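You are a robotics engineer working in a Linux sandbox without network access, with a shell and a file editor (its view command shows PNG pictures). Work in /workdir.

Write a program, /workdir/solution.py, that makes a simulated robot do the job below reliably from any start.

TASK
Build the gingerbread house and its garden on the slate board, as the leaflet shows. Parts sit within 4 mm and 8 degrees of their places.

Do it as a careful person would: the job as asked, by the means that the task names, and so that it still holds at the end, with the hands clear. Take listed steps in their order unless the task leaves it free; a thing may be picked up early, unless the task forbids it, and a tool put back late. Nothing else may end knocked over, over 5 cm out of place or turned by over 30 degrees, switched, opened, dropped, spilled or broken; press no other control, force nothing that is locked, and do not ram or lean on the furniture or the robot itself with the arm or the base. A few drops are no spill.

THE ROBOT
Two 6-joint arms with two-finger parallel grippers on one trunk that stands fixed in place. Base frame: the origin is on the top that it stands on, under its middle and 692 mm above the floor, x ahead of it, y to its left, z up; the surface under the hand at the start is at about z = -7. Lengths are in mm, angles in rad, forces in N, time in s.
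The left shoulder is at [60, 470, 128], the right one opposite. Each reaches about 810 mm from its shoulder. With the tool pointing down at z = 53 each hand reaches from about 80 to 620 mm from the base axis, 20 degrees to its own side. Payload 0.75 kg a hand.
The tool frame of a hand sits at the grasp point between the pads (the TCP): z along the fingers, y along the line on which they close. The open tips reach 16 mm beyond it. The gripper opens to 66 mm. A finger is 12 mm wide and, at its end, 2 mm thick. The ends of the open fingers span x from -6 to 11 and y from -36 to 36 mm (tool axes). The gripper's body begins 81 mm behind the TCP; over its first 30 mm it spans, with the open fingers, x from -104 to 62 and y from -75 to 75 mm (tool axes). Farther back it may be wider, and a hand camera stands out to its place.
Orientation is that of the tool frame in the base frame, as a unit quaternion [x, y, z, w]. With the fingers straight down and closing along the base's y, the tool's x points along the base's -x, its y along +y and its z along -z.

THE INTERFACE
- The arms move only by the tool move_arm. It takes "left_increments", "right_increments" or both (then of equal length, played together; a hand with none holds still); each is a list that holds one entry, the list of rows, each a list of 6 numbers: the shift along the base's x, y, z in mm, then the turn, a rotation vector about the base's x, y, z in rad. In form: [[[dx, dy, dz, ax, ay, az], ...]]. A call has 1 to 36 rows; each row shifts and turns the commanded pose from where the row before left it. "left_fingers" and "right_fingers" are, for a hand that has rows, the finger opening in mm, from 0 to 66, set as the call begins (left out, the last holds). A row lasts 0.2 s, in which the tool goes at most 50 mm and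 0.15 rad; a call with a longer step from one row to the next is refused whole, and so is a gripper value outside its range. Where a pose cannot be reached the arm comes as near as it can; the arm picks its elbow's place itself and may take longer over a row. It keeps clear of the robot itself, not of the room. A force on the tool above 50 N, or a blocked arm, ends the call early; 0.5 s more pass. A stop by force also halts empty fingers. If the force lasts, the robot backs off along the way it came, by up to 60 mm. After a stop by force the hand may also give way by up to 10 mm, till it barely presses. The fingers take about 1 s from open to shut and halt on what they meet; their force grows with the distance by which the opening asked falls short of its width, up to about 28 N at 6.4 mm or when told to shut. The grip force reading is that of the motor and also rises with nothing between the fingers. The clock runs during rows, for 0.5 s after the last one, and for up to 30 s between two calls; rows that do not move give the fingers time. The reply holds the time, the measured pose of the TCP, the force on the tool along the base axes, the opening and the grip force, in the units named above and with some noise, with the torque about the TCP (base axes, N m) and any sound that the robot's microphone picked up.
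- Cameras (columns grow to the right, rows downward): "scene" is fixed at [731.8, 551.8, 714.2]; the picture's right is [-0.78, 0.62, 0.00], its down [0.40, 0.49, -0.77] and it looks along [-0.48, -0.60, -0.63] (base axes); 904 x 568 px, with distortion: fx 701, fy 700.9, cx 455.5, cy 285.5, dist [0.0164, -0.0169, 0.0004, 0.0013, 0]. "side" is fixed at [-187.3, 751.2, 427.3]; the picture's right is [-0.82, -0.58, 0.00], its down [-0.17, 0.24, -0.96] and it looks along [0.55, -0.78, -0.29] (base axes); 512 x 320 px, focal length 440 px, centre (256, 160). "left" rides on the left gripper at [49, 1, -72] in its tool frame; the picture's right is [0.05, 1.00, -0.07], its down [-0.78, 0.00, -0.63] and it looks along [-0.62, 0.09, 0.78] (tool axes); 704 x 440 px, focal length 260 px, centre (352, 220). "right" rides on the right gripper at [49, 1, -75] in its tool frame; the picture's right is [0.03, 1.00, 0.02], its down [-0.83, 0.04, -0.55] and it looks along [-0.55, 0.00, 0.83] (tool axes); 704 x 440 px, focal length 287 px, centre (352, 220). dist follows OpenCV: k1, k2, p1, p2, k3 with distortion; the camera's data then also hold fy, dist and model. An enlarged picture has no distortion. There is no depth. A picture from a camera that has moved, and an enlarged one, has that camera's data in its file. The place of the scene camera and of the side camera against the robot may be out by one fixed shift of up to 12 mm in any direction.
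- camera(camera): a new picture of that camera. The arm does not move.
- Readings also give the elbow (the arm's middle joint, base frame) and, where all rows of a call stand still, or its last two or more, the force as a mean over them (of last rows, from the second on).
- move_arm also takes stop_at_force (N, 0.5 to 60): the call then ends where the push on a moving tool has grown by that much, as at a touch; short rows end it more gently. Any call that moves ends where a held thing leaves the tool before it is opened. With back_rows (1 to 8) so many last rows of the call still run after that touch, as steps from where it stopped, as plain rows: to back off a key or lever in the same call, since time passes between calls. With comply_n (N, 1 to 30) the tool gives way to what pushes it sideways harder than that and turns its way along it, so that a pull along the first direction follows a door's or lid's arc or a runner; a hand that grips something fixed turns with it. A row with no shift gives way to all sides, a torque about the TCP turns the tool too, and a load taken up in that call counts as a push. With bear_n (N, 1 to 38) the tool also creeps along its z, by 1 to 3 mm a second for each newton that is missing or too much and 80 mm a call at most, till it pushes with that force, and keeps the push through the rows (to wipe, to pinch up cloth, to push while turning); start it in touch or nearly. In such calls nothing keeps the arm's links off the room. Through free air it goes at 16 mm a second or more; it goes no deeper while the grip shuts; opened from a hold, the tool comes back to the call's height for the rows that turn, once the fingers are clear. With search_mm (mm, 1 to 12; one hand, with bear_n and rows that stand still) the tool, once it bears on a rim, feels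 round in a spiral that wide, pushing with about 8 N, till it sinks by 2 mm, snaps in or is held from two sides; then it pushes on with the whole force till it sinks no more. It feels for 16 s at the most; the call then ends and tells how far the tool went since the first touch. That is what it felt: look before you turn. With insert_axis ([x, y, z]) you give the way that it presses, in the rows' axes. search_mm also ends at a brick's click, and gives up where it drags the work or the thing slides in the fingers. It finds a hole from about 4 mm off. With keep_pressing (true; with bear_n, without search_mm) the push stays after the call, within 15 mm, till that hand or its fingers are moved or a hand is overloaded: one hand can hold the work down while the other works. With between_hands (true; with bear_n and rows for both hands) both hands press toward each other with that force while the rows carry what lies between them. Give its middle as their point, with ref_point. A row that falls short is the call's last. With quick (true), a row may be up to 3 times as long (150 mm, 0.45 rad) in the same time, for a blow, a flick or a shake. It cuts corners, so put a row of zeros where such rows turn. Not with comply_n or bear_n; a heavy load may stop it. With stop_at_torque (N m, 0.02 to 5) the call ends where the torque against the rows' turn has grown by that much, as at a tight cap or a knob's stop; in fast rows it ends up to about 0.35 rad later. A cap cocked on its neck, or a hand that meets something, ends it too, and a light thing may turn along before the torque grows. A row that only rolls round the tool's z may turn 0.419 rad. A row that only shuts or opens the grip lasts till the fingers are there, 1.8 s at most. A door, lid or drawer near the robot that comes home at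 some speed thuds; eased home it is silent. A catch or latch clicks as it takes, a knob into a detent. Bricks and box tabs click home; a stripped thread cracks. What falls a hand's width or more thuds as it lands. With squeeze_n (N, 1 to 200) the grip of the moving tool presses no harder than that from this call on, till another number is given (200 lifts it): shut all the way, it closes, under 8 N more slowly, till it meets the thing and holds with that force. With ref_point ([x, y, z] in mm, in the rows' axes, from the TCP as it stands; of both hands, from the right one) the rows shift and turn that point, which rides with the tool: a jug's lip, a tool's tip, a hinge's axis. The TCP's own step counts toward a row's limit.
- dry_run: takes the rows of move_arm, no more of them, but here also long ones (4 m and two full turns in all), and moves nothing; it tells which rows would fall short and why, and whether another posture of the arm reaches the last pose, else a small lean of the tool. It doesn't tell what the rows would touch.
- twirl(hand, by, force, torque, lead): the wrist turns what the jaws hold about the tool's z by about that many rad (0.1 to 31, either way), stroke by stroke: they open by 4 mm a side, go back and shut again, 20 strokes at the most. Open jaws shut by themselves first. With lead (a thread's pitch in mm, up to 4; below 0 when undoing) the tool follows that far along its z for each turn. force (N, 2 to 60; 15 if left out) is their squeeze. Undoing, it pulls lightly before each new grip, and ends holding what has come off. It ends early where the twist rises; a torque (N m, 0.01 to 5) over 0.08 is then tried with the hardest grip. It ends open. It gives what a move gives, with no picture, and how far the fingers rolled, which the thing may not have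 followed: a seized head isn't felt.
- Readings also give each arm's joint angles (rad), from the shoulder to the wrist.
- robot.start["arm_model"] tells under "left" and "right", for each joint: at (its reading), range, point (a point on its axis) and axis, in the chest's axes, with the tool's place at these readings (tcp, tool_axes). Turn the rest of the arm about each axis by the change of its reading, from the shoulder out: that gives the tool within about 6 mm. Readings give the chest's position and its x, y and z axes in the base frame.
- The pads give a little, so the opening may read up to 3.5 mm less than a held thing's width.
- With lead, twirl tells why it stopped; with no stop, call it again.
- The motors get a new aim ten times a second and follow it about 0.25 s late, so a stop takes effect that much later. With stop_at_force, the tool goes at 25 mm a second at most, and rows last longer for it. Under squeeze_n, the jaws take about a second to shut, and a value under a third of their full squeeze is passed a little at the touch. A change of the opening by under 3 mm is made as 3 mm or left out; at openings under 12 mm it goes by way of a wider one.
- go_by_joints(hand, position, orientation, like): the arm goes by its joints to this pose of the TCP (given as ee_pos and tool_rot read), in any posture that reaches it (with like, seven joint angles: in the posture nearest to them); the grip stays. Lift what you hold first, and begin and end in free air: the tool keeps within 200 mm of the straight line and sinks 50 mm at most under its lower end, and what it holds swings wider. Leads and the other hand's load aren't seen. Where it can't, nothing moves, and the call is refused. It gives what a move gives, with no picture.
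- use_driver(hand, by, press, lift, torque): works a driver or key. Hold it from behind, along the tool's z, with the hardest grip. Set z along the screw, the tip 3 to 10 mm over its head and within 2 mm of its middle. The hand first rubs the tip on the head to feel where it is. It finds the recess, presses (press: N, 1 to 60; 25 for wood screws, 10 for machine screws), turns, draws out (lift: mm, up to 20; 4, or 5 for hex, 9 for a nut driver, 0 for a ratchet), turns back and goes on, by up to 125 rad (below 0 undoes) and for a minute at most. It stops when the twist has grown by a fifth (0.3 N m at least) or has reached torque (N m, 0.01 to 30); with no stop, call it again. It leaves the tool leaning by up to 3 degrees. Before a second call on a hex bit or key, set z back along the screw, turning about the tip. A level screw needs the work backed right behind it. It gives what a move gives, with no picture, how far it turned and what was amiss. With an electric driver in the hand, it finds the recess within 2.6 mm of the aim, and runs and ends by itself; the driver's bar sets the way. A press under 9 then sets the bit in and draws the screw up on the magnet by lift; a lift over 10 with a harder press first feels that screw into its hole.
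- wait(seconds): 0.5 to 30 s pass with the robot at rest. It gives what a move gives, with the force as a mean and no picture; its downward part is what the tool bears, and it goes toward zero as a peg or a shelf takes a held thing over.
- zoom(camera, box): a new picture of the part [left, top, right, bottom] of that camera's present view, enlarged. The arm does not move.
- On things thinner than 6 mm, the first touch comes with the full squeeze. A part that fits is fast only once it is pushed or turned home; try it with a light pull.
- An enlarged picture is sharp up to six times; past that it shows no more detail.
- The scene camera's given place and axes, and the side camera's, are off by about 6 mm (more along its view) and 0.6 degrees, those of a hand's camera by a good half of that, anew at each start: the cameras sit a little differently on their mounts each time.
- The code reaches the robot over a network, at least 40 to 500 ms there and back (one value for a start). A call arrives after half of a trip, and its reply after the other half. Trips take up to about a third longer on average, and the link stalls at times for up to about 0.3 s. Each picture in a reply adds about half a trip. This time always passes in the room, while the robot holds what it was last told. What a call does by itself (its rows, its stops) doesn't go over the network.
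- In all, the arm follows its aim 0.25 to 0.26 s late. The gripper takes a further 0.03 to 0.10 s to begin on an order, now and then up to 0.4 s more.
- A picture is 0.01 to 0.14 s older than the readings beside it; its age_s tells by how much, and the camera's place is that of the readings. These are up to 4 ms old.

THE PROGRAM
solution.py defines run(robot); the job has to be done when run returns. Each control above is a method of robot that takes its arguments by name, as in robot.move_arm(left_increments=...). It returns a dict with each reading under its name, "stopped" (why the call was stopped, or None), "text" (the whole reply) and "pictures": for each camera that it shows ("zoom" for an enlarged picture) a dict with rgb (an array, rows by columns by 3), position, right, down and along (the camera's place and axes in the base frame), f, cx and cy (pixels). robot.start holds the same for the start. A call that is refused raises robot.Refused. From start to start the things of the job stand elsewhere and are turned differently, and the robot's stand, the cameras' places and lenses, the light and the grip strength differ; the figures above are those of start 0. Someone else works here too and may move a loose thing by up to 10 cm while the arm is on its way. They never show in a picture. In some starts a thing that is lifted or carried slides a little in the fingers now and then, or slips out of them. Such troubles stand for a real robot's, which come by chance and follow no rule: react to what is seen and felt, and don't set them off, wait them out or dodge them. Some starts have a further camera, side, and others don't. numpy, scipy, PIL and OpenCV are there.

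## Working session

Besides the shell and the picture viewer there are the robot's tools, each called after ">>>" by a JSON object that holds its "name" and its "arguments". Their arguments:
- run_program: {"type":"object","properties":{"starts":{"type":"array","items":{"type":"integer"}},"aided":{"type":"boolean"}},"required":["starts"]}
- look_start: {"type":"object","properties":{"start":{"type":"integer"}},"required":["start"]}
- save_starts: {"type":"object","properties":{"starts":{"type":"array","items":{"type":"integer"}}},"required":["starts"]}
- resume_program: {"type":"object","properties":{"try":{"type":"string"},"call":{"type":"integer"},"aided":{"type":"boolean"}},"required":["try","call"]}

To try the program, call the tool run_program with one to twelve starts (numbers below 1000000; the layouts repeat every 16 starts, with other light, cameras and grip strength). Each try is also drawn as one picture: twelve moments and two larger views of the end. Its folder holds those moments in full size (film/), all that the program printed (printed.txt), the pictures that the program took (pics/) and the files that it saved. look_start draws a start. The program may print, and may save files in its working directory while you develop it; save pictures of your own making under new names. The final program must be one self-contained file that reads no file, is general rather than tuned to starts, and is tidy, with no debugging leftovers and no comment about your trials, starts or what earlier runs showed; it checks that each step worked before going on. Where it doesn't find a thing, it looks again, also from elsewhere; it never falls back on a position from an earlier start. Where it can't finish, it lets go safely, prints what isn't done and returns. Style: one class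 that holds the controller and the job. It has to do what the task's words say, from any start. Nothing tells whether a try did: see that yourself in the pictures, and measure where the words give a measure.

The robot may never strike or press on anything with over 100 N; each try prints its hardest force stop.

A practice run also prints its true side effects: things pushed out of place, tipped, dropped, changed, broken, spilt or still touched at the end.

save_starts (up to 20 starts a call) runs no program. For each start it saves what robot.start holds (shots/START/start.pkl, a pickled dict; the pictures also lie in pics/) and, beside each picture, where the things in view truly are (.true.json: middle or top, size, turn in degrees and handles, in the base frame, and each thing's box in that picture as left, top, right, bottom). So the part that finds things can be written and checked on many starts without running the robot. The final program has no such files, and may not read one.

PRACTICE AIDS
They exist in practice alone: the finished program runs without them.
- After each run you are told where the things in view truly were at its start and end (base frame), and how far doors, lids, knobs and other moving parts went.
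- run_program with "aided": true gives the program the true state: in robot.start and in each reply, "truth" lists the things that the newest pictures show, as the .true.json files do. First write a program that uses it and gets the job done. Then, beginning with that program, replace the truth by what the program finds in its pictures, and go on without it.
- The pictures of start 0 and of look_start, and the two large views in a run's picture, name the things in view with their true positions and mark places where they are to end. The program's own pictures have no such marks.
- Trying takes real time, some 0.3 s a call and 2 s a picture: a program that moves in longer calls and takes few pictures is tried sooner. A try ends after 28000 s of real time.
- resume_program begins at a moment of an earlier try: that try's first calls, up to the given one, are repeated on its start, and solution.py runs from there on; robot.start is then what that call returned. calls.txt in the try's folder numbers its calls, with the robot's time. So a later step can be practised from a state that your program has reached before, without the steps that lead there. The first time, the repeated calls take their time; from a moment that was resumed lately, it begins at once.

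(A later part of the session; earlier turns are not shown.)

```bash
cd /workdir && cat src/10_math.py src/20_shapes.py
```

```text
"""Builds the gingerbread house and its garden on the slate board.

One Kalman filter holds the size of the kit, the errors of both arms and of the cameras, and the pose
of every thing. It is fed by matching the things' outlines to the pictures. Grips and paths are planned
against that model, and every part is guided into its place by sight and checked there.

Lengths are in mm and angles in rad. Poses are 4 x 4 matrices. Shapes are given at the kit's nominal
size; a biscuit's x runs along its foot, its y through its thickness and its z upwards.
"""
import itertools
from types import SimpleNamespace as Record

import cv2
import numpy as np
from scipy import ndimage
from scipy.optimize import linear_sum_assignment
from scipy.sparse.csgraph import dijkstra
from scipy.spatial import ConvexHull
from scipy.spatial.distance import cdist
from scipy.spatial.transform import Rotation

# ---------------------------------------------------------------------------------------------- poses

X, Y, Z = np.eye(3)


def length(v):
    return np.linalg.norm(v, axis=-1)


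def unit(v):
    return v / np.maximum(length(v), 1e-12)[..., None]


def dot(a, b):
    return (a * b).sum(-1)


def shift(v):
    """The pose, or stack of poses, that shifts by v."""
    v = np.asarray(v, float)
    pose = np.tile(np.eye(4), v.shape[:-1] + (1, 1))
    pose[..., :3, 3] = v
    return pose


def turn(axis, angle):
    """The pose, or stack of poses, that turns about the axis numbered 0, 1 or 2."""
    pose = np.tile(np.eye(4), np.shape(angle) + (1, 1))
    i, j = (axis + 1) % 3, (axis + 2) % 3
    pose[..., i, i] = pose[..., j, j] = np.cos(angle)
    pose[..., j, i] = np.sin(angle)
    pose[..., i, j] = -pose[..., j, i]
    return pose


def twist(v):
    """The pose, or stack of poses, of a shift and a rotation vector."""
    v = np.array(v, float)
    pose = shift(v[..., :3])
    pose[..., :3, :3] = Rotation.from_rotvec(v[..., 3:]).as_matrix()
    return pose


def step_between(a, b):
    """The shift and the rotation vector, in the outer axes, that lead from pose a to pose b."""
    rotation = Rotation.from_matrix(b[..., :3, :3] @ np.swapaxes(a[..., :3, :3], -1, -2))
    return np.concatenate([b[..., :3, 3] - a[..., :3, 3], rotation.as_rotvec()], -1)


def blend(a, b, shares):
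    """Poses on the straight way from pose a to pose b."""
    return shift(a[:3, 3]) @ twist(np.outer(shares, step_between(a, b))) @ shift(-a[:3, 3]) @ a


def inverse(pose):
    return np.linalg.inv(pose)


def carry(pose, points):
    """Points moved by a pose, or by each of a stack of poses."""
    points = np.asarray(points, float)
    if points.ndim == 1:
        return pose[..., :3, :3] @ points + pose[..., :3, 3]
    return points @ np.swapaxes(pose[..., :3, :3], -1, -2) + pose[..., None, :3, 3]


def adjoint(pose):
    """Maps a small twist in the pose's own frame to the same motion in the base frame."""
    axes = pose[:3, :3]
    out = np.zeros((6, 6))
    out[:3, :3] = out[3:, 3:] = axes
    out[:3, 3:] = np.cross(pose[:3, 3], axes.T).T
    return out


def among(thing, things):
    return any(thing is other for other in things)


def corners(low, high):
    return np.array(list(itertools.product(*zip(low, high))), float)


# ---------------------------------------------------------------------------------------------- robot

SHOULDER = np.array([60.0, 470.0, 128.1])
UPPER_ARM, FOREARM, HAND = np.array([60.0, 0.0, 300.0]), 300.0, 199.8
JOINT_AXES = (2, 1, 1, 2, 1, 2)
JOINT_LOW = np.array([-2.6, -0.65, 0.36, -2.6, 0.25, -3.0])
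JOINT_HIGH = np.array([2.6, 1.17, 2.85, 2.6, 2.14, 3.0])
PAD = np.array([4.2, 0.0, 9.0])  # the middle of the pads in the tool frame
FINGER = np.array([[16.5, -1, 9.5, 0, 2], [-20, -13, 20, 2.5, 19], [-45, -22, 35, 4.3, 27],
                   [-72, -18, 28, 5, 28]])  # sections: z, from x, to x, from y, to y
LINK_BOXES = [(0, (-75, -75, -135), (75, 75, -45)), (0, (-45, -55, -45), (45, 55, 35)),
              (1, (-22, -35, 0), (22, 35, 300)), (1, (-22, -50, 275), (85, 50, 325)),
              (2, (-25, -38, -25), (25, 38, 320)), (4, (-38, -36, -15), (38, 36, 68)),
              (5, (-38, -20, -132), (20, 20, -97)), (5, (-16, -77, -98), (24, 77, -72)),
              (5, (-110, -23, -137), (-38, 23, -95)), (5, (24, -11, -94), (63, 11, -70))]
LINK_BALLS = np.array([(0, 0, 0, -90, 85), (0, 0, 0, 0, 60), (2, 0, 0, 0, 58)]
                      + [(1, 0, 0, z, 42) for z in (90, 160, 230, 295)]
                      + [(2, 0, 0, z, 40) for z in (60, 110, 160, 210, 255, 300)]
                      + [(5, 4, y, -85, 24) for y in range(-63, 64, 21)]
                      + [(5, 52, 0, -82, 14), (5, 35, 0, -84, 10), (5, -85, 0, -116, 34), (5, -50, 0, -120, 24),
                         (5, -8, 0, -115, 36), (5, 0, 0, -155, 44)], float)  # link, x, y, z, radius
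FIRST_MOVING, FIRST_FOREARM, FIRST_HAND = 2, 7, 13  # among those balls
HAND_OUTLINE = [(-1, 16.5), (9.5, 16.5), (20, -20), (35, -45), (35, -70), (63, -70), (63, -94), (42, -104), (42, -200),
                (-42, -200), (-42, -137), (-110, -137), (-110, -95), (-38, -95), (-22, -72), (-22, -45), (-13, -20)]
JOINT_REACH = np.array([450, 450, 350, 170, 220, 110])  # about how far a rad of each joint moves the hand
STIFFNESS = np.array([100, 105, 135, 27, 50, 20])  # of the joints, in N m a rad
SLACK = np.array([[2.2, 2, 1, 2.5, 3, 1.2], [0, 24, 8, 2, 5, 0]]) * 1e-3  # their lag from friction: bare, and by load
SAG = np.array([0, 33, 3, 13, 16, 0]) * 1e-3  # how far they sink below their command, by load
TARE = np.array([0, 0.83, 0.2, 0, 0, 0])  # what their torques read with neither friction nor touch, by load


def link_frames(q):
    """The six links' poses in the shoulder's frame, the tool last; q may be a stack."""
    q = np.asarray(q, float)
    frames = [turn(2, q[..., 0])]
    frames.append(frames[-1] @ turn(1, q[..., 1]))
    frames.append(frames[-1] @ shift(UPPER_ARM) @ turn(1, q[..., 2]))
    frames.append(frames[-1] @ shift(FOREARM * Z) @ turn(2, q[..., 3]))
    frames.append(frames[-1] @ turn(1, q[..., 4]))
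    frames.append(frames[-1] @ turn(2, q[..., 5]) @ shift(HAND * Z))
    return np.stack(frames, -3)


def solve_joints(tool):
    """Joint angles for a tool pose, or a stack of them, in the shoulder's frame."""
    wrist = tool[..., :3, 3] - HAND * tool[..., :3, 2]
    upper, crook = length(UPPER_ARM), np.arctan2(UPPER_ARM[0], UPPER_ARM[2])
    bend = np.arccos(np.clip((dot(wrist, wrist) - upper ** 2 - FOREARM ** 2) / (2 * upper * FOREARM), -1, 1))
    waist = np.arctan2(wrist[..., 1], wrist[..., 0])
    shoulder = (np.arctan2(length(wrist[..., :2]), wrist[..., 2]) - crook
                - np.arctan2(FOREARM * np.sin(bend), upper + FOREARM * np.cos(bend)))
    hand = turn(1, -shoulder - bend - crook) @ turn(2, -waist) @ tool
    return np.stack([waist, shoulder, bend + crook, np.arctan2(hand[..., 1, 2], hand[..., 0, 2]),
                     np.arccos(np.clip(hand[..., 2, 2], -1, 1)), np.arctan2(hand[..., 2, 1], -hand[..., 2, 0])], -1)


def joint_room(q):
    """How far the joints are from their nearest limit, or the gripper's housing from the forearm."""
    housing = JOINT_HIGH[4] - 0.36 * np.clip((np.abs(q[..., 5]) - 1.8) / 0.7, 0, 1) - q[..., 4]
    return np.minimum(np.minimum(q - JOINT_LOW, JOINT_HIGH - q).min(-1), housing)


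def joint_loads(q):
    """The share of its greatest gravity torque that each joint bears."""
    frames = link_frames(q)
    weight = carry(frames[..., 5, :, :], (-12, 0, -110))
    return np.stack([-np.cross(frames[..., i, :3, axis], weight - frames[..., i, :3, 3])[..., 2] / reach
                     for i, (axis, reach) in enumerate(zip(JOINT_AXES, (600, 600, 350, 90, 90, 90)))], -1)


def joint_slack(q):
    return SLACK[0] + SLACK[1] * np.abs(joint_loads(q))


def hull_planes(points):
    return np.unique(ConvexHull(points).equations.round(6), axis=0)


def finger_solids(side):
    """The bounding planes of the two convex pieces of a shut finger."""
    sections = [[(x, side * y, z) for x in (x0, x1) for y in (y0, y1)] for z, x0, x1, y0, y1 in FINGER]
    return [hull_planes(np.concatenate(sections[:2])), hull_planes(np.concatenate(sections[1:]))]


def finger_balls(gap):
    """Balls (x, y, z, radius) that fill both fingers at this opening, in the tool frame."""
    balls = []
    for z in (15.3, 12.5, 9, 4, -2, -10, -20, -33, -47, -62):
        x0, x1, y0, y1 = (np.interp(-z, -FINGER[:, 0], column) for column in FINGER.T[1:])
        radius = (y1 - y0) / 2
        for x, side in itertools.product(np.linspace(x0 + 0.8 * radius, x1 - 0.8 * radius, 2 + (z > 0)), (-1, 1)):
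            balls.append((x, side * (gap + y0 + y1) / 2, z, radius))
    return np.array(balls)


LINK_SOLIDS = [(link, hull_planes(corners(low, high))) for link, low, high in LINK_BOXES]
FINGER_SOLIDS = [(side, planes) for side in (-1, 1) for planes in finger_solids(side)]


def crosses(planes, start, ends, margin):
    """Whether the lines from start to the ends run into a convex solid that is grown by the margin."""
    outside = planes[:, :3] @ start + planes[:, 3] - margin
    rate = planes[:, :3] @ (ends - start).T + 1e-12
    at = -outside[:, None] / rate
    enter, leave = np.where(rate < 0, at, -np.inf).max(0), np.where(rate > 0, at, np.inf).min(0)
    return (enter < leave) & (enter > 0) & (enter < 1)


# --------------------------------------------------------------------------------------------- shapes

TABLE, GINGER, WOOD, CLIP, SLATE, SUGAR = range(6)
THICK, SLAB, CLIP_HEIGHT, RACK_FLOOR, RACK_TOP, CANDY_RADIUS = 6.0, 10.0, 9.0, 14.0, 28.0, 6.0
FIELD_RIM, FIELD_GRAIN = 40, 2  # a prism's distance field reaches this far and has so many cells a mm


def prism(polygon, thick, stuff, frame=np.eye(4), bevel=0.4, spacing=2.0):
    """A polygon in x and z, drawn out along y. Each edge sample holds its place, its direction and the
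    normals of the two faces that meet there."""
    polygon = np.array(polygon, float)
    if cv2.contourArea(polygon.astype(np.float32), True) < 0:
        polygon = polygon[::-1]
    vertices = np.insert(polygon, 1, 0, axis=1)
    sides = np.roll(vertices, -1, 0) - vertices
    normals = np.cross(Y, unit(sides))

    def shares(span):
        count = max(1, int(span / spacing))
        return (np.arange(count) + 0.5) / count

    edges = []
    for i, (vertex, side) in enumerate(zip(vertices, sides)):
        edges += [(vertex + side * share + face * thick / 2, unit(side), normals[i], face)
                  for face in (-Y, Y) for share in shares(length(side))]
        if normals[i - 1] @ unit(side) < -0.1:
            edges += [(vertex + Y * thick * (share - 0.5), Y, normals[i - 1], normals[i]) for share in shares(thick)]
    edges = np.array(edges) @ frame[:3, :3].T
    edges[:, 0] += frame[:3, 3]
    low, high = vertices.min(0) - Y * thick / 2, vertices.max(0) + Y * thick / 2
    field = None
    if len(polygon) != 4:
        xs, zs = (np.arange(low[i] - FIELD_RIM, high[i] + FIELD_RIM, 1 / FIELD_GRAIN) for i in (0, 2))
        contour = polygon.astype(np.float32)
        field = -np.array([[cv2.pointPolygonTest(contour, (x, z), True) for z in zs] for x in xs])
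    return Record(edges=edges, low=low, high=high, field=field, back=inverse(frame), stuff=stuff, bevel=bevel)


def block(middle, size, stuff, frame=np.eye(4), **finish):
    x, z = size[0] / 2, size[2] / 2
    return prism([(-x, -z), (x, -z), (x, z), (-x, z)], size[1], stuff, frame @ shift(middle), **finish)


def polygon_distance(solid, points):
    """The signed distance from a prism's polygon, for points in the prism's own frame."""
    beyond = np.maximum(solid.low - points, points - solid.high)[..., ::2]
    if solid.field is None:
        return length(np.maximum(beyond, 0)) + np.minimum(beyond.max(-1), 0)
    cells = np.rint((points - solid.low + FIELD_RIM)[..., ::2] * FIELD_GRAIN).astype(int)
    cells = np.clip(cells, 0, np.array(solid.field.shape) - 1)
    mapped = solid.field[cells[..., 0], cells[..., 1]]
    return np.sign(mapped) * np.hypot(mapped, length(np.maximum(beyond - FIELD_RIM, 0)))


def shape_distance(shape, points, reach=FIELD_RIM):
    """The signed distance of points from a shape; beyond the reach, that from its box."""
    out = length(np.maximum(np.maximum(shape.low - points, points - shape.high), 0))
    near = out < reach
    if near.any():
        points, best = points[near], np.inf
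        for solid in shape.bulk:
            local = carry(solid.back, points)
            flat, across = polygon_distance(solid, local), np.abs(local[:, 1]) - solid.high[1]
            outside = np.hypot(np.maximum(flat, 0), np.maximum(across, 0))
            best = np.minimum(best, outside + np.minimum(np.maximum(flat, across), 0))
        out[near] = best
    return out


def box_span(low, high, start, rays):
    """Which rays meet a box, and at what multiples of themselves they enter and leave it."""
    rays = rays.T + 1e-12
    a, b = (low - start)[:, None] / rays, (high - start)[:, None] / rays
    enter, leave = np.minimum(a, b).max(0), np.maximum(a, b).min(0)
    met = np.flatnonzero((enter < leave) & (leave > 0))
    return met, enter[met], leave[met]


def shape_hits(shape, start, rays):
    """At what multiple of itself each ray first meets a shape, and the stuff that it meets."""
    first, stuff = np.full(len(rays), np.inf), np.full(len(rays), TABLE)
    near = box_span(shape.low, shape.high, start, rays)[0]
    for solid in shape.solids if len(near) else ():
        origin, local = carry(solid.back, start), rays[near] @ solid.back[:3, :3].T
        met, enter, leave = box_span(solid.low, solid.high, origin, local)
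        if len(met) and solid.field is not None:
            at = enter[:, None] + (leave - enter)[:, None] * np.linspace(0, 1, 16)
            inside = polygon_distance(solid, origin + at[..., None] * local[met, None]) < 0
            enter = np.where(inside, at, np.inf).min(1)
        closer = enter < first[near[met]]
        first[near[met][closer]], stuff[near[met][closer]] = enter[closer], solid.stuff
    return first, stuff


def make_shape(solids, bulk=None, **more):
    """A rigid set of prisms; bulk is a coarser set that is used for clearances."""
    counts = [len(solid.edges) for solid in solids]
    box = np.concatenate([carry(inverse(solid.back), corners(solid.low, solid.high)) for solid in solids])
    return Record(solids=solids, bulk=bulk or solids, low=box.min(0), high=box.max(0),
                  middle=(box.min(0) + box.max(0)) / 2, edges=np.concatenate([solid.edges for solid in solids]),
                  stuff=np.repeat([solid.stuff for solid in solids], counts),
                  bevel=np.repeat([solid.bevel for solid in solids], counts), **more)


def rim_balls(polygon, radius, spacing):
    """Balls (x, y, z, radius) along a polygon in x and z."""
    points = np.concatenate([np.linspace(a, b, int(length(b - a) / spacing) + 1, endpoint=False)
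                             for a, b in zip(polygon, np.roll(polygon, -1, 0))])
    return np.insert(points, (1, 2), (0, radius), axis=1)


def biscuit(half, holds):
    """A biscuit from the right half of its outline; holds are the spots (x, z) fit for the pads."""
    polygon = np.array(half + [(-x, z) for x, z in half[::-1] if x > 0], float)
    hull = polygon[ConvexHull(polygon).vertices]
    return make_shape([prism(polygon, THICK, GINGER)], holds=holds + [(-x, z) for x, z in holds if x > 0],
                      rim=rim_balls(hull - THICK / 2 * unit(hull - hull.mean(0)), THICK / 2, 13))


def slot(x, mouth, end):
    """The outline of a chamfered slot, from its left lip to its right one."""
    lip = mouth + 2.2 * np.sign(end - mouth)
    return [(x - 5.5, mouth), (x - 3.9, lip), (x - 3.9, end), (x + 3.9, end), (x + 3.9, lip), (x + 5.5, mouth)]


def rack_shape(width, pitch, contents, gap=7.6):
    slots = (np.arange(len(contents)) - (len(contents) - 1) / 2) * pitch
    end = slots[-1] + 14
    solids = [block((0, 0, RACK_FLOOR / 2), (width, 2 * end, RACK_FLOOR), WOOD, spacing=5, bevel=1.0)]
    for y0, y1 in zip(np.r_[-end, slots + gap / 2], np.r_[slots - gap / 2, end]):
        solids.append(block((0, (y0 + y1) / 2, (RACK_FLOOR + RACK_TOP) / 2), (width, y1 - y0, RACK_TOP - RACK_FLOOR),
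                            WOOD, spacing=5, bevel=1.0))
    return make_shape(solids, [block((0, 0, RACK_TOP / 2), (width, 2 * end, RACK_TOP), WOOD, spacing=50)],
                      slots=slots, contents=contents)


def standing(x, y, quarter=0):
    return shift((x, y, SLAB)) @ turn(2, quarter * np.pi / 2)


def sloping(side):
    return standing(0, 40, side) @ shift(135 * Z) @ turn(0, -np.pi / 4) @ shift((0, -3.8, -88.6))


# The leaflet's steps: each part's kind, its place on the board, and how high above that place its foot
# meets a clip or a slot on the way down.
LEAFLET = [
    [("toadstool", standing(-42, -62), (9,))] + [("fence", standing(x, -108), (9,)) for x in (-68, 68)],
    [("lower tree half", standing(x, -52), (9,)) for x in (-110, 110)],
    [("upper tree half", standing(x, -52, 1), (84, 42)) for x in (-110, 110)],
    [("side wall", standing(x, 40, 1), (9,)) for x in (-48, 48)],
    [("gable", standing(0, y), (80, 40)) for y in (-12, 92)],
    [("roof panel", sloping(side), ()) for side in (-1, 1)],
    [("candy stick", standing(0, 40, 1) @ shift(136.2 * Z), ())],
]
# Poses against their places at which parts may be let go where the fingers have no room to follow them home.
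RELEASES = {"upper tree half": shift(np.outer((0, 9, 15, 18), Z)),
            "roof panel": shift(Z) @ turn(0, np.radians([1, 5, 8, 11, 14])),
            "candy stick": shift(np.outer((1, 2.5, 4, 5.5), Z))}
# The middles of the leaflet's prints, on its card.
PRINTS = [(x, 0, z) for x in (-153, -51, 51, 153) for z in (122, 214)] + [(-102, 0, 45), (102, 0, 45)]
CLIPPED = {"toadstool": 14.4, "fence": 40.4, "lower tree half": 28.4, "side wall": 70.4}  # middle to clip's end


def board_shape():
    slab = block((0, 0, SLAB / 2), (300, 250, SLAB), SLATE, spacing=6, bevel=1.5)
    solids, bulk, clips = [slab], [slab], []
    for (kind, place, _), half_turn in itertools.product(itertools.chain(*LEAFLET), (0, np.pi)):
        if kind in CLIPPED:
            frame = place @ turn(2, half_turn) @ shift((CLIPPED[kind], 0, CLIP_HEIGHT / 2))
            bars = [((2.9, 0, 0), (5.8, 19.9))] + [((-2.75, y, 0), (16.9, 6.6)) for y in (-6.75, 6.75)]
            solids += [block(at, size + (CLIP_HEIGHT,), CLIP, frame, spacing=4, bevel=2.5) for at, size in bars]
            bulk.append(block((-2.75, 0, 0), (16.9, 20, CLIP_HEIGHT), CLIP, frame, spacing=50))
            clips.append(carry(frame, (-2, 0, 1.5)))
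    return make_shape(solids, bulk, clips=np.array(clips))


def leaflet_shape(lean, size):
    depth, height = 300 * size * np.sin(lean), 300 * size * np.cos(lean)
    profile = [(-4, 0), (150 * size, 0), (depth - 4, height)]
    return make_shape([prism(profile, 424 * size, TABLE, turn(2, np.pi / 2), spacing=12)])


def kit_shapes():
    tree = [(28, 0), (28, 11), (15, 35), (23, 35), (11, 60), (18, 60), (9, 84)]
    cap = [(21 * np.cos(a), 26 + 21 * np.sin(a)) for a in np.arange(4) * np.pi / 8] + [(0, 47)]
    ring = [(CANDY_RADIUS * np.cos(a), CANDY_RADIUS * (1 + np.sin(a))) for a in np.arange(16) * np.pi / 8]
    candy = prism(ring, 130, SUGAR, turn(2, np.pi / 2), bevel=0)
    return {
        "fence": biscuit([(40, 0), (40, 32), (33, 40), (26, 32), (26, 26), (18, 26), (18, 32), (11, 40), (4, 32),
                          (4, 26)], [(11, 26.5), (32, 26.5)]),
        "toadstool": biscuit([(14, 0), (14, 11), (10, 11), (7, 26)] + cap, [(0, 35), (11, 35)]),
        "lower tree half": biscuit(tree + slot(0, 84, 42)[:2:-1], [(9.5, 66), (11, 43), (16, 12)]),
        "upper tree half": biscuit(slot(0, 0, 42)[3:] + tree, [(0, 79), (12, 67), (14, 43), (16, 12)]),
        "side wall": biscuit([(70, 0), (70, 80)] + slot(52, 80, 40)[::-1],
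                             [(0, 59), (0, 64), (34, 62), (63, 66), (58, 30)]),
        "gable": biscuit(slot(48, 0, 40) + [(65, 0), (65, 60), (77.8, 72.8), (70.7, 79.9), (62.9, 72.1), (0, 135)],
                         [(0, 112), (20, 94), (44, 70), (53, 52)]),
        "roof panel": biscuit([(70, 0), (70, 88)], [(0, 71), (0, 80), (30, 80), (58, 77), (64.5, 62)]),
        "candy stick": make_shape([candy], holds=[(x, 9.5) for x in (0, 15, 30)],
                                  rim=np.array([(x, 0, CANDY_RADIUS, CANDY_RADIUS) for x in range(-60, 61, 10)])),
        "board": board_shape(),
        "leaflet": leaflet_shape(0.4, 1),
        "stick rest": make_shape([block((0, 0, 11), (90, 28, 22), TABLE, spacing=5)]),
        "wide rack": rack_shape(150, 43, 2 * ["side wall", "roof panel", "gable"]),
        "narrow rack": rack_shape(100, 40, ["toadstool"] + 2 * ["fence", "lower tree half", "upper tree half"]),
    }
```

```bash
cd /workdir && cat src/30_image.py src/40_state.py
```

```text
# ------------------------------------------------------------------------------------------- pictures

WARMER, COOLER, BRIGHTER, DARKER, UNLIKE, LIT, NO_CUE = range(7)  # how the inside of an outline stands out
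CUES = np.full((6, 6), NO_CUE)  # by the stuff inside and the stuff behind
CUES[GINGER, [TABLE, WOOD, CLIP, SLATE]] = CUES[WOOD, [TABLE, CLIP, SLATE]] = WARMER
CUES[CLIP, GINGER], CUES[CLIP, SLATE], CUES[SLATE, TABLE], CUES[SUGAR, :SUGAR] = COOLER, BRIGHTER, DARKER, UNLIKE


def camera_pose(data):
    pose = shift(data["position"])
    pose[:3, :3] = Rotation.from_matrix(np.array([data["right"], data["down"], data["along"]]).T).as_matrix()
    return pose


def tones(rgb):
    """The warmth, lightness and redness of colours, each in units of a clear contrast."""
    red, green, blue = np.moveaxis(np.log(rgb + 8), -1, 0)
    lightness = np.log(rgb[..., 0] + rgb[..., 1] + rgb[..., 2] + 45)
    return np.stack([(red - blue) / 0.9 + (red - green) / 0.22, lightness / 0.45, (red + blue - 2 * green) / 0.4], -1)


def project(picture, points):
    """The pixels and the depths of points in the base frame."""
    local = carry(inverse(picture.pose), points)
    return local[..., :2] / np.maximum(local[..., 2:], 1) * picture.f + picture.centre, local[..., 2]


def in_frame(picture, pixels, depth, rim=5):
    return (depth > 15) & (pixels >= rim).all(-1) & (pixels < picture.size - 1 - rim).all(-1)


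def pick(image, pixels):
    """The image's values at the nearest pixels."""
    columns = np.clip(pixels[..., 0] + 0.5, 0, image.shape[1] - 1).astype(np.int32)
    rows = np.clip(pixels[..., 1] + 0.5, 0, image.shape[0] - 1).astype(np.int32)
    return image[rows, columns]


def edge_candidates(picture, pixels, normals, cues, reach):
    """Looks along each normal for edges: their offsets in pixels, and how well each fits the cue."""
    offsets = np.arange(-np.ceil(reach) - 3, np.ceil(reach) + 3.1, 0.5)
    profile = 0
    for aside in (-1.5, 0, 1.5):
        at = (pixels + aside * normals[:, ::-1] * (-1, 1))[:, None] + offsets[:, None] * normals[:, None]
        profile = profile + cv2.remap(picture.rgb, at.astype(np.float32), None, cv2.INTER_LINEAR,
                                      borderMode=cv2.BORDER_REPLICATE) / 3
    slope = length(profile[:, 7:-3] - profile[:, 3:-7])
    before, here, after = slope[:, :-2], slope[:, 1:-1], slope[:, 2:]
    peak = (here > before) & (here >= after)
    where = offsets[6:-6] + 0.25 * peak * (before - after) / np.minimum(before - 2 * here + after, -1e-6)
    shades = tones(profile)
    warm, lit, red = np.moveaxis(shades[:, 2:-10] - shades[:, 10:-2], -1, 0)
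    sugar = np.maximum(red, lit)
    fit = np.choose(cues[:, None], [warm, -warm, lit + np.minimum(warm + 1.5, 0), -lit, sugar, 2 * lit])
    return where, np.clip(fit, 0, 1) ** 2 * peak * np.clip(here / 9, 0, 1)


def contrast(picture, inner, outer, cues):
    """How well the colours at pairs of pixels inside and outside an outline fit its cues, up to 1."""
    warm, lit, red = np.moveaxis(pick(picture.tones, inner) - pick(picture.tones, outer), -1, 0)
    fit = warm * np.array([1, -1, 0, 0, 0, 0])[cues] + lit * np.array([0, 0, 1, -1, 0, 1.3])[cues]
    if (cues == UNLIKE).any():
        fit = np.where(cues == UNLIKE, np.maximum(red, lit), fit)
    return np.clip(fit, -0.3, 1)


def balanced(picture):
    """The picture's colours as multiples of the pale table top's."""
    few = picture.rgb[::6, ::6].reshape(-1, 3)
    darkest = few.min(1)
    return (picture.rgb + 8) / (np.median(few[darkest > 0.6 * np.percentile(darkest, 92)], axis=0) + 8)


def brownness(picture, least):
    """From 0 to 1: how surely each pixel is brown by at least that much."""
    red, green, blue = np.moveaxis(np.log(balanced(picture)), -1, 0)
    return np.clip(np.minimum((red - blue - least) / 0.15 + 0.5, (green - blue) / 0.1), 0, 1) * (red > green)


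def stripiness(picture):
    """From 0 to 1: how surely each pixel lies among red stripes with white ones between them."""
    red, green, blue = np.moveaxis(np.log(balanced(picture)), -1, 0)
    is_red = ((red - green > 0.3) & (green - blue < 0.8 * (red - green)) & (red > -0.9)).astype(np.uint8)
    between = cv2.morphologyEx(is_red, cv2.MORPH_CLOSE, np.ones((19, 19))) > is_red
    is_white = between & (np.minimum(green, blue) > -0.5)
    shares = [cv2.GaussianBlur(mask.astype(np.float32), (0, 0), 3) for mask in (is_red, is_white)]
    return np.clip(np.minimum(*shares) / 0.1, 0, 1)


def bare_patches(picture):
    """Labels the wide, smooth patches that have about the table's colour; all else gets 0."""
    colour = np.log(cv2.GaussianBlur(balanced(picture), (0, 0), 0.7))
    red, green, blue = np.moveaxis(colour, -1, 0)
    slope = np.hypot(cv2.Sobel(colour, -1, 1, 0), cv2.Sobel(colour, -1, 0, 1)).max(-1) / 8
    slack = 0.07 + 0.25 * np.maximum(-green, 0)
    plain = (np.abs(red - green) < slack) & (np.abs(blue - green) < slack) & (green > -0.9) & (green < 0.4)
    plain = cv2.erode((plain & (slope < 0.028)).astype(np.uint8), np.ones((5, 5)))
    _, labels, stats, _ = cv2.connectedComponentsWithStats(plain, connectivity=4)
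    return ndimage.maximum_filter(labels * (stats[labels, cv2.CC_STAT_AREA] > 2500), 7)


MAP_LOW, MAP_HIGH = np.array([-60.0, -640.0]), np.array([760.0, 640.0])  # the part of the table that is searched


def map_points(cell, z):
    """A level grid of points over the table, indexed by x and y."""
    xs, ys = (np.arange(low, high, cell) for low, high in zip(MAP_LOW, MAP_HIGH))
    return np.stack(np.broadcast_arrays(xs[:, None], ys[None], z), -1)


def oblong(half):
    """The function that gives the signed distance of points (x, y) from an oblong with these half sides."""
    return lambda points: (np.abs(points) - half).max(-1)


def match_clips(picture, clips, height):
    """Finds the pattern of the board's white clips. Gives the indices of those seen, their pixels, and
    the board's place and turn as complex numbers; or None."""
    cell = 2.0
    pixels, depth = project(picture, map_points(cell, height))
    seen = in_frame(picture, pixels, depth, 1)
    pale = np.log(cv2.remap(picture.rgb.min(-1), pixels.astype(np.float32), None, cv2.INTER_LINEAR) + 10)
    pale[~seen] = pale.max()
    ground = cv2.morphologyEx(pale, cv2.MORPH_OPEN, np.ones((15, 15)))
    slate = (ground < np.percentile(pale[seen], 80) - 0.6) & (pick(brownness(picture, 0.4), pixels) < 0.5)
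    _, _, stats, middles = cv2.connectedComponentsWithStats(((pale - ground > 0.75) & seen).astype(np.uint8))
    middles = middles[(stats[:, 4] > 25) & (stats[:, 2:4].max(1) < 22) & (stats[:, 2:4].min(1) > 5)]
    middles = middles[pick(cv2.blur(slate.astype(np.float32), (25, 25)), middles) > 0.6][:60]
    if len(middles) < 6:
        return None
    blobs = (middles[:, ::-1] * cell + MAP_LOW) @ (1, 1j)
    model = clips[:, :2] @ (1, 1j)
    a, b = np.nonzero(np.triu(np.abs(model[:, None] - model) > 70))
    c, d = np.nonzero(np.abs(blobs[:, None] - blobs) > 50)
    factors = (blobs[d] - blobs[c])[:, None] / (model[b] - model[a])
    i, j = np.nonzero(np.abs(np.log(np.abs(factors))) < 0.22)
    if not len(i):
        return None
    factors, places = factors[i, j], blobs[c[i]] - factors[i, j] * model[a[j]]
    misses = np.min([np.abs(places[:, None] + factors[:, None] * model - blob) for blob in blobs], 0)
    best = np.argmax(np.exp(-0.5 * (misses / 6) ** 2).sum(1))
    found = np.flatnonzero(misses[best] < 11)
    if len(found) < 7:
        return None
    nearest = blobs[np.abs((places[best] + factors[best] * model[found])[:, None] - blobs).argmin(1)]
    spots = project(picture, np.c_[nearest.real, nearest.imag, np.full(len(found), height)])[0]
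    return Record(picture=picture, found=found, pixels=spots, place=places[best], factor=factors[best])


# ---------------------------------------------------------------------------------------- the builder

# How a thing may sit, as shifts along and turns about its own axes: the standard deviations of its pose, and how
# far it is searched for when it seems to have been displaced.
ON_TABLE = np.array([(2, 2, 0.2, 0.001, 0.001, 0.016), (40, 40, 0, 0, 0, 0.25)])
IN_SLOT = np.array([(1.5, 0.4, 0.2, 0.015, 0.003, 0.006), (25, 1, 1, 0.13, 0.02, 0.02)])
IN_HAND = np.array([(2, 0.6, 2, 0.015, 0.035, 0.015), (14, 0, 14, 0, 0.3, 0)])
IN_PLACE = np.array([(0.8, 0.5, 0.6, 0.015, 0.006, 0.01), (8, 5, 9, 0.17, 0.1, 0.08)])
LYING = np.array([(3, 3, 0.2, 0, 0.002, 0.04), (20, 20, 0, 0, 0, 0.2)])
PROPPED = np.array([(3, 3, 2, 0, 0.04, 0.04), (15, 12, 7, 0, 0.18, 0.15)])
NUDGED = np.array([0.7, 0.7, 0, 0, 0, 0.004])
ROOM_CELL, TALLEST = 8.0, 260.0  # the cells of the map of other things, and how tall those may be
BERTH = 16.0  # the clearance that is kept on long ways
OPENING, STANDOFF = 18.0, 42.0  # the fingers' opening round a part, and from how far they come to it
SQUEEZE, TOUCH = 14.0, 4.0  # the grip on a part, and the downward force that counts as a touch
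TOLERATED = 0.85  # the share of the allowed misfit beyond which a part is seated afresh
WIDE = 66.0  # the fingers' opening for looking
JOINT_NOISE = np.array([0.7, 0.7, 0.7, 1.0, 1.0, 1.0]) * 1e-3
CAMERA_ERRORS = np.array([6, 6, 9, 0.012, 0.012, 0.012])
ARM_ERRORS = np.r_[[0.045] * 6,  # the joints' zeros
                   0, 0.012, 0.008, 0.005, 0.005, 0,  # their give under the arm's weight
                   4, 4, 4, 0.008, 0.008, 0,  # the place of the shoulder
                   3.5, 3.5, 3.5, 0.006, 0.006, 0.006,  # the seat of the hand's camera
                   JOINT_NOISE]  # what the joints' readings miss just now
# The left hand's stations for looking over the table: x, y, z, and its heading, lean and roll in degrees.
STATIONS = [(300, 200, 310, 0, 0, 0), (190, 220, 320, 100, 28, 0), (280, 240, 320, 55, 25, 10),
            (370, 380, 330, 0, -28, 0), (290, 150, 330, -5, -28, 0), (190, 210, 310, -10, 8, -12),
            (310, 210, 310, -90, 12, 0), (330, 210, 320, -150, 25, -15), (310, 330, 320, -185, 38, 0)]


class Builder:
    """The controller and the job."""

    def __init__(self, robot):
        self.robot = robot
        self.random = np.random.default_rng(0)
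        self.shapes = kit_shapes()
        self.hand_outline = prism(HAND_OUTLINE, 1, TABLE, spacing=50)
        self.state, self.covariance = np.array([1.0, -6.0]), np.diag([0.04, 8.0]) ** 2
        self.cameras = {}
        self.arms = [self.make_arm("left", 1), self.make_arm("right", -1)]
        for name, data in robot.start["pictures"].items():
            arm = next((arm for arm in self.arms if arm.name == name), None)
            self.cameras[name] = Record(
                name=name, arm=arm, f=data["f"], centre=np.array([data["cx"], data["cy"]]),
                size=np.array(data["rgb"].shape[1::-1]),
                mount=(inverse(self.as_read(arm, arm.q)) if arm else np.eye(4)) @ camera_pose(data),
                index=arm.index[18:24] if arm else self.add_states(CAMERA_ERRORS), sound=bool(arm))
        self.things = []  # those whose places are known
        self.room, self.rooms, self.surveyed, self.reviewed = None, [], False, False
        self.board, self.candy, self.leaflet, self.rest, self.trial = map(
            self.add_thing, ("board", "candy stick", "leaflet", "stick rest", "fence"))
        self.racks = [self.add_thing("wide rack"), self.add_thing("narrow rack")]
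        for rack in self.racks:
            rack.stock, rack.studied = [self.add_thing(kind) for kind in rack.shape.contents], False
        self.parts = self.racks[0].stock + self.racks[1].stock + [self.candy]
        self.places = [Record(step=step, kind=kind, on=self.board, pose=pose, gates=gates, play=IN_PLACE)
                       for step, entries in enumerate(LEAFLET) for kind, pose, gates in entries]

    def make_arm(self, name, side):
        arm = Record(name=name, side=side, shoulder=shift(SHOULDER * (1, side, 1)), held=None,
                     index=self.add_states(ARM_ERRORS), lead_doubt=100.0, claim=np.zeros((0, 6)))
        self.read(arm, self.robot.start)
        arm.command = shift(self.as_read(arm, arm.q)[:3, 3]) @ turn(1, np.pi)
        arm.lead = step_between(self.aim(arm, arm.q, 0), arm.command)
        return arm

    def read(self, arm, reply):
        mirror = np.array([-arm.side, 1, 1, -arm.side, 1, -arm.side])
        arm.q = np.delete(reply[arm.name + "_joint angles"], 2) * mirror
        arm.gap = reply[arm.name + "_finger_gap"]
        frames = link_frames(arm.q)
        axes = frames[range(6), :3, JOINT_AXES]
        torques = (np.cross(axes, frames[3, :3, 3] - frames[:, :3, 3]) @ reply[arm.name + "_ft_force"] / 1000
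                   + axes @ reply[arm.name + "_wrist_torque"])
        arm.effort = (TARE * joint_loads(arm.q) - torques) / STIFFNESS  # how far each motor pulls ahead of its joint

    def other(self, arm):
        return self.arms[arm is self.arms[0]]

    # ------------------------------------------------------------------------------- the filter's state

    @property
    def scale(self):
        return self.state[0]

    @property
    def table(self):
        return self.state[1]

    def add_states(self, deviations):
        index = len(self.state) + np.arange(len(deviations))
        self.state = np.pad(self.state, (0, len(index)))
        self.covariance = np.pad(self.covariance, (0, len(index)))
        self.loosen(index, deviations)
        return index

    def loosen(self, index, deviations):
        self.covariance[index, index] += np.square(deviations)

    def forget(self, index, deviations):
        self.state[index] = self.covariance[index] = self.covariance[:, index] = 0
        self.loosen(index, deviations)

    def add_thing(self, kind):
        return Record(kind=kind, shape=self.shapes[kind], index=self.add_states(np.zeros(6)), on=None, arm=None,
                      place=None, astray=False, shown=0, matched=0.0)

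    def put(self, thing, pose, play, on=None, arm=None, pivot=np.zeros(3)):
        """Takes the thing to be at this pose, riding on another thing, in a hand or on the table."""
        self.remove(thing)
        self.things.append(thing)
        thing.on, thing.arm, thing.pivot, thing.play, thing.missed = on, arm, pivot, play, False
        thing.seat = inverse(self.carrier_pose(thing)) @ pose @ shift(pivot)
        if on:
            thing.seat[:3, 3] /= self.scale
        if arm:
            arm.held = thing
        self.forget(thing.index, play[0])

    def remove(self, thing):
        """Takes the thing's whereabouts to be unknown."""
        self.things = [other for other in self.things if other is not thing]
        if thing.arm:
            thing.arm.held = None
        thing.on = thing.arm = thing.place = None

    def riders(self, thing):
        return [other for other in self.things if other.on is thing]

    def as_read(self, arm, q):
        """The tool's pose as the robot itself reckons it from these joint readings."""
        return arm.shoulder @ link_frames(q)[..., 5, :, :]

    def joint_errors(self, arm, q):
        errors = self.state[arm.index]
        return errors[:6] + errors[6:12] * joint_loads(q) + errors[24:]

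    def arm_base(self, arm):
        return arm.shoulder @ twist(self.state[arm.index[12:18]])

    def links(self, arm, q):
        """Where the links truly are at these joint readings."""
        return self.arm_base(arm) @ link_frames(q + self.joint_errors(arm, q))

    def tool(self, arm):
        return self.links(arm, arm.q)[5]

    def joints_for(self, arm, tool):
        """The joint readings at which the tool truly has this pose, or these poses."""
        q = solve_joints(inverse(self.arm_base(arm)) @ tool)
        return q - self.joint_errors(arm, q - self.state[arm.index[:6]])

    def carrier_pose(self, thing):
        return self.pose(thing.on) if thing.on else self.tool(thing.arm) if thing.arm else shift(self.table * Z)

    def sized(self, pose):
        """A pose whose place is given at the kit's nominal size, at its true size."""
        return shift(pose[:3, 3] * (self.scale - 1)) @ pose

    def pose(self, thing):
        seat = self.sized(thing.seat) if thing.on else thing.seat
        return self.carrier_pose(thing) @ seat @ twist(self.state[thing.index]) @ shift(-thing.pivot)

    def model(self, thing):
        """Maps the thing's nominal shape into the base frame."""
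        return self.pose(thing) * (self.scale, self.scale, self.scale, 1)

    def middle(self, thing):
        return carry(self.model(thing), thing.shape.middle)

    def distances(self, thing, points):
        """How far points in the base frame are from the thing."""
        return shape_distance(thing.shape, carry(inverse(self.model(thing)), points))

    def lens_pose(self, camera, q=None):
        base = self.links(camera.arm, camera.arm.q if q is None else q)[5] if camera.arm else np.eye(4)
        return base @ camera.mount @ twist(self.state[camera.index])

    def tool_motion(self, arm, q):
        """How the tool moves with each entry of the state: six rows of a twist and one of growth."""
        links = self.links(arm, q)
        axes = links[range(6), :3, JOINT_AXES]
        joints = np.r_[np.cross(links[:, :3, 3], axes).T, axes.T]
        motion = np.zeros((7, len(self.state)))
        motion[:6, arm.index] = np.c_[joints, joints * joint_loads(q), adjoint(self.arm_base(arm)),
                                      np.zeros((6, 6)), joints]
        return motion

    def lens_motion(self, picture):
        camera = picture.camera
        motion = self.tool_motion(camera.arm, picture.q) if camera.arm else np.zeros((7, len(self.state)))
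        motion[:6, camera.index] = adjoint(picture.pose)
        return motion

    def thing_motion(self, thing):
        pose = self.pose(thing)
        if thing.on:
            motion = self.thing_motion(thing.on)
        else:
            motion = self.tool_motion(thing.arm, thing.arm.q) if thing.arm else np.zeros((7, len(self.state)))
            motion[2, 1] = not thing.arm
            motion[[0, 1, 2, 6], 0] = np.r_[-pose[:3, 3], 1] / self.scale
        motion[:6, thing.index] = adjoint(pose @ shift(thing.pivot))
        return motion

    def correct(self, prior, tracks):
        """One Kalman step from the prior state; gives the new state and its covariance."""
        information, pull = np.zeros_like(self.covariance), np.zeros_like(prior)
        for track in tracks:
            weighted = track.rows.T * track.weights
            gathered = weighted @ track.rows @ track.motion
            information += track.motion.T @ gathered
            pull += track.motion.T @ (weighted @ track.offsets + gathered @ (track.state - prior))
        covariance = np.linalg.solve(np.eye(len(prior)) + self.covariance @ information, self.covariance)
        return prior + covariance @ pull, (covariance + covariance.T) / 2
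```

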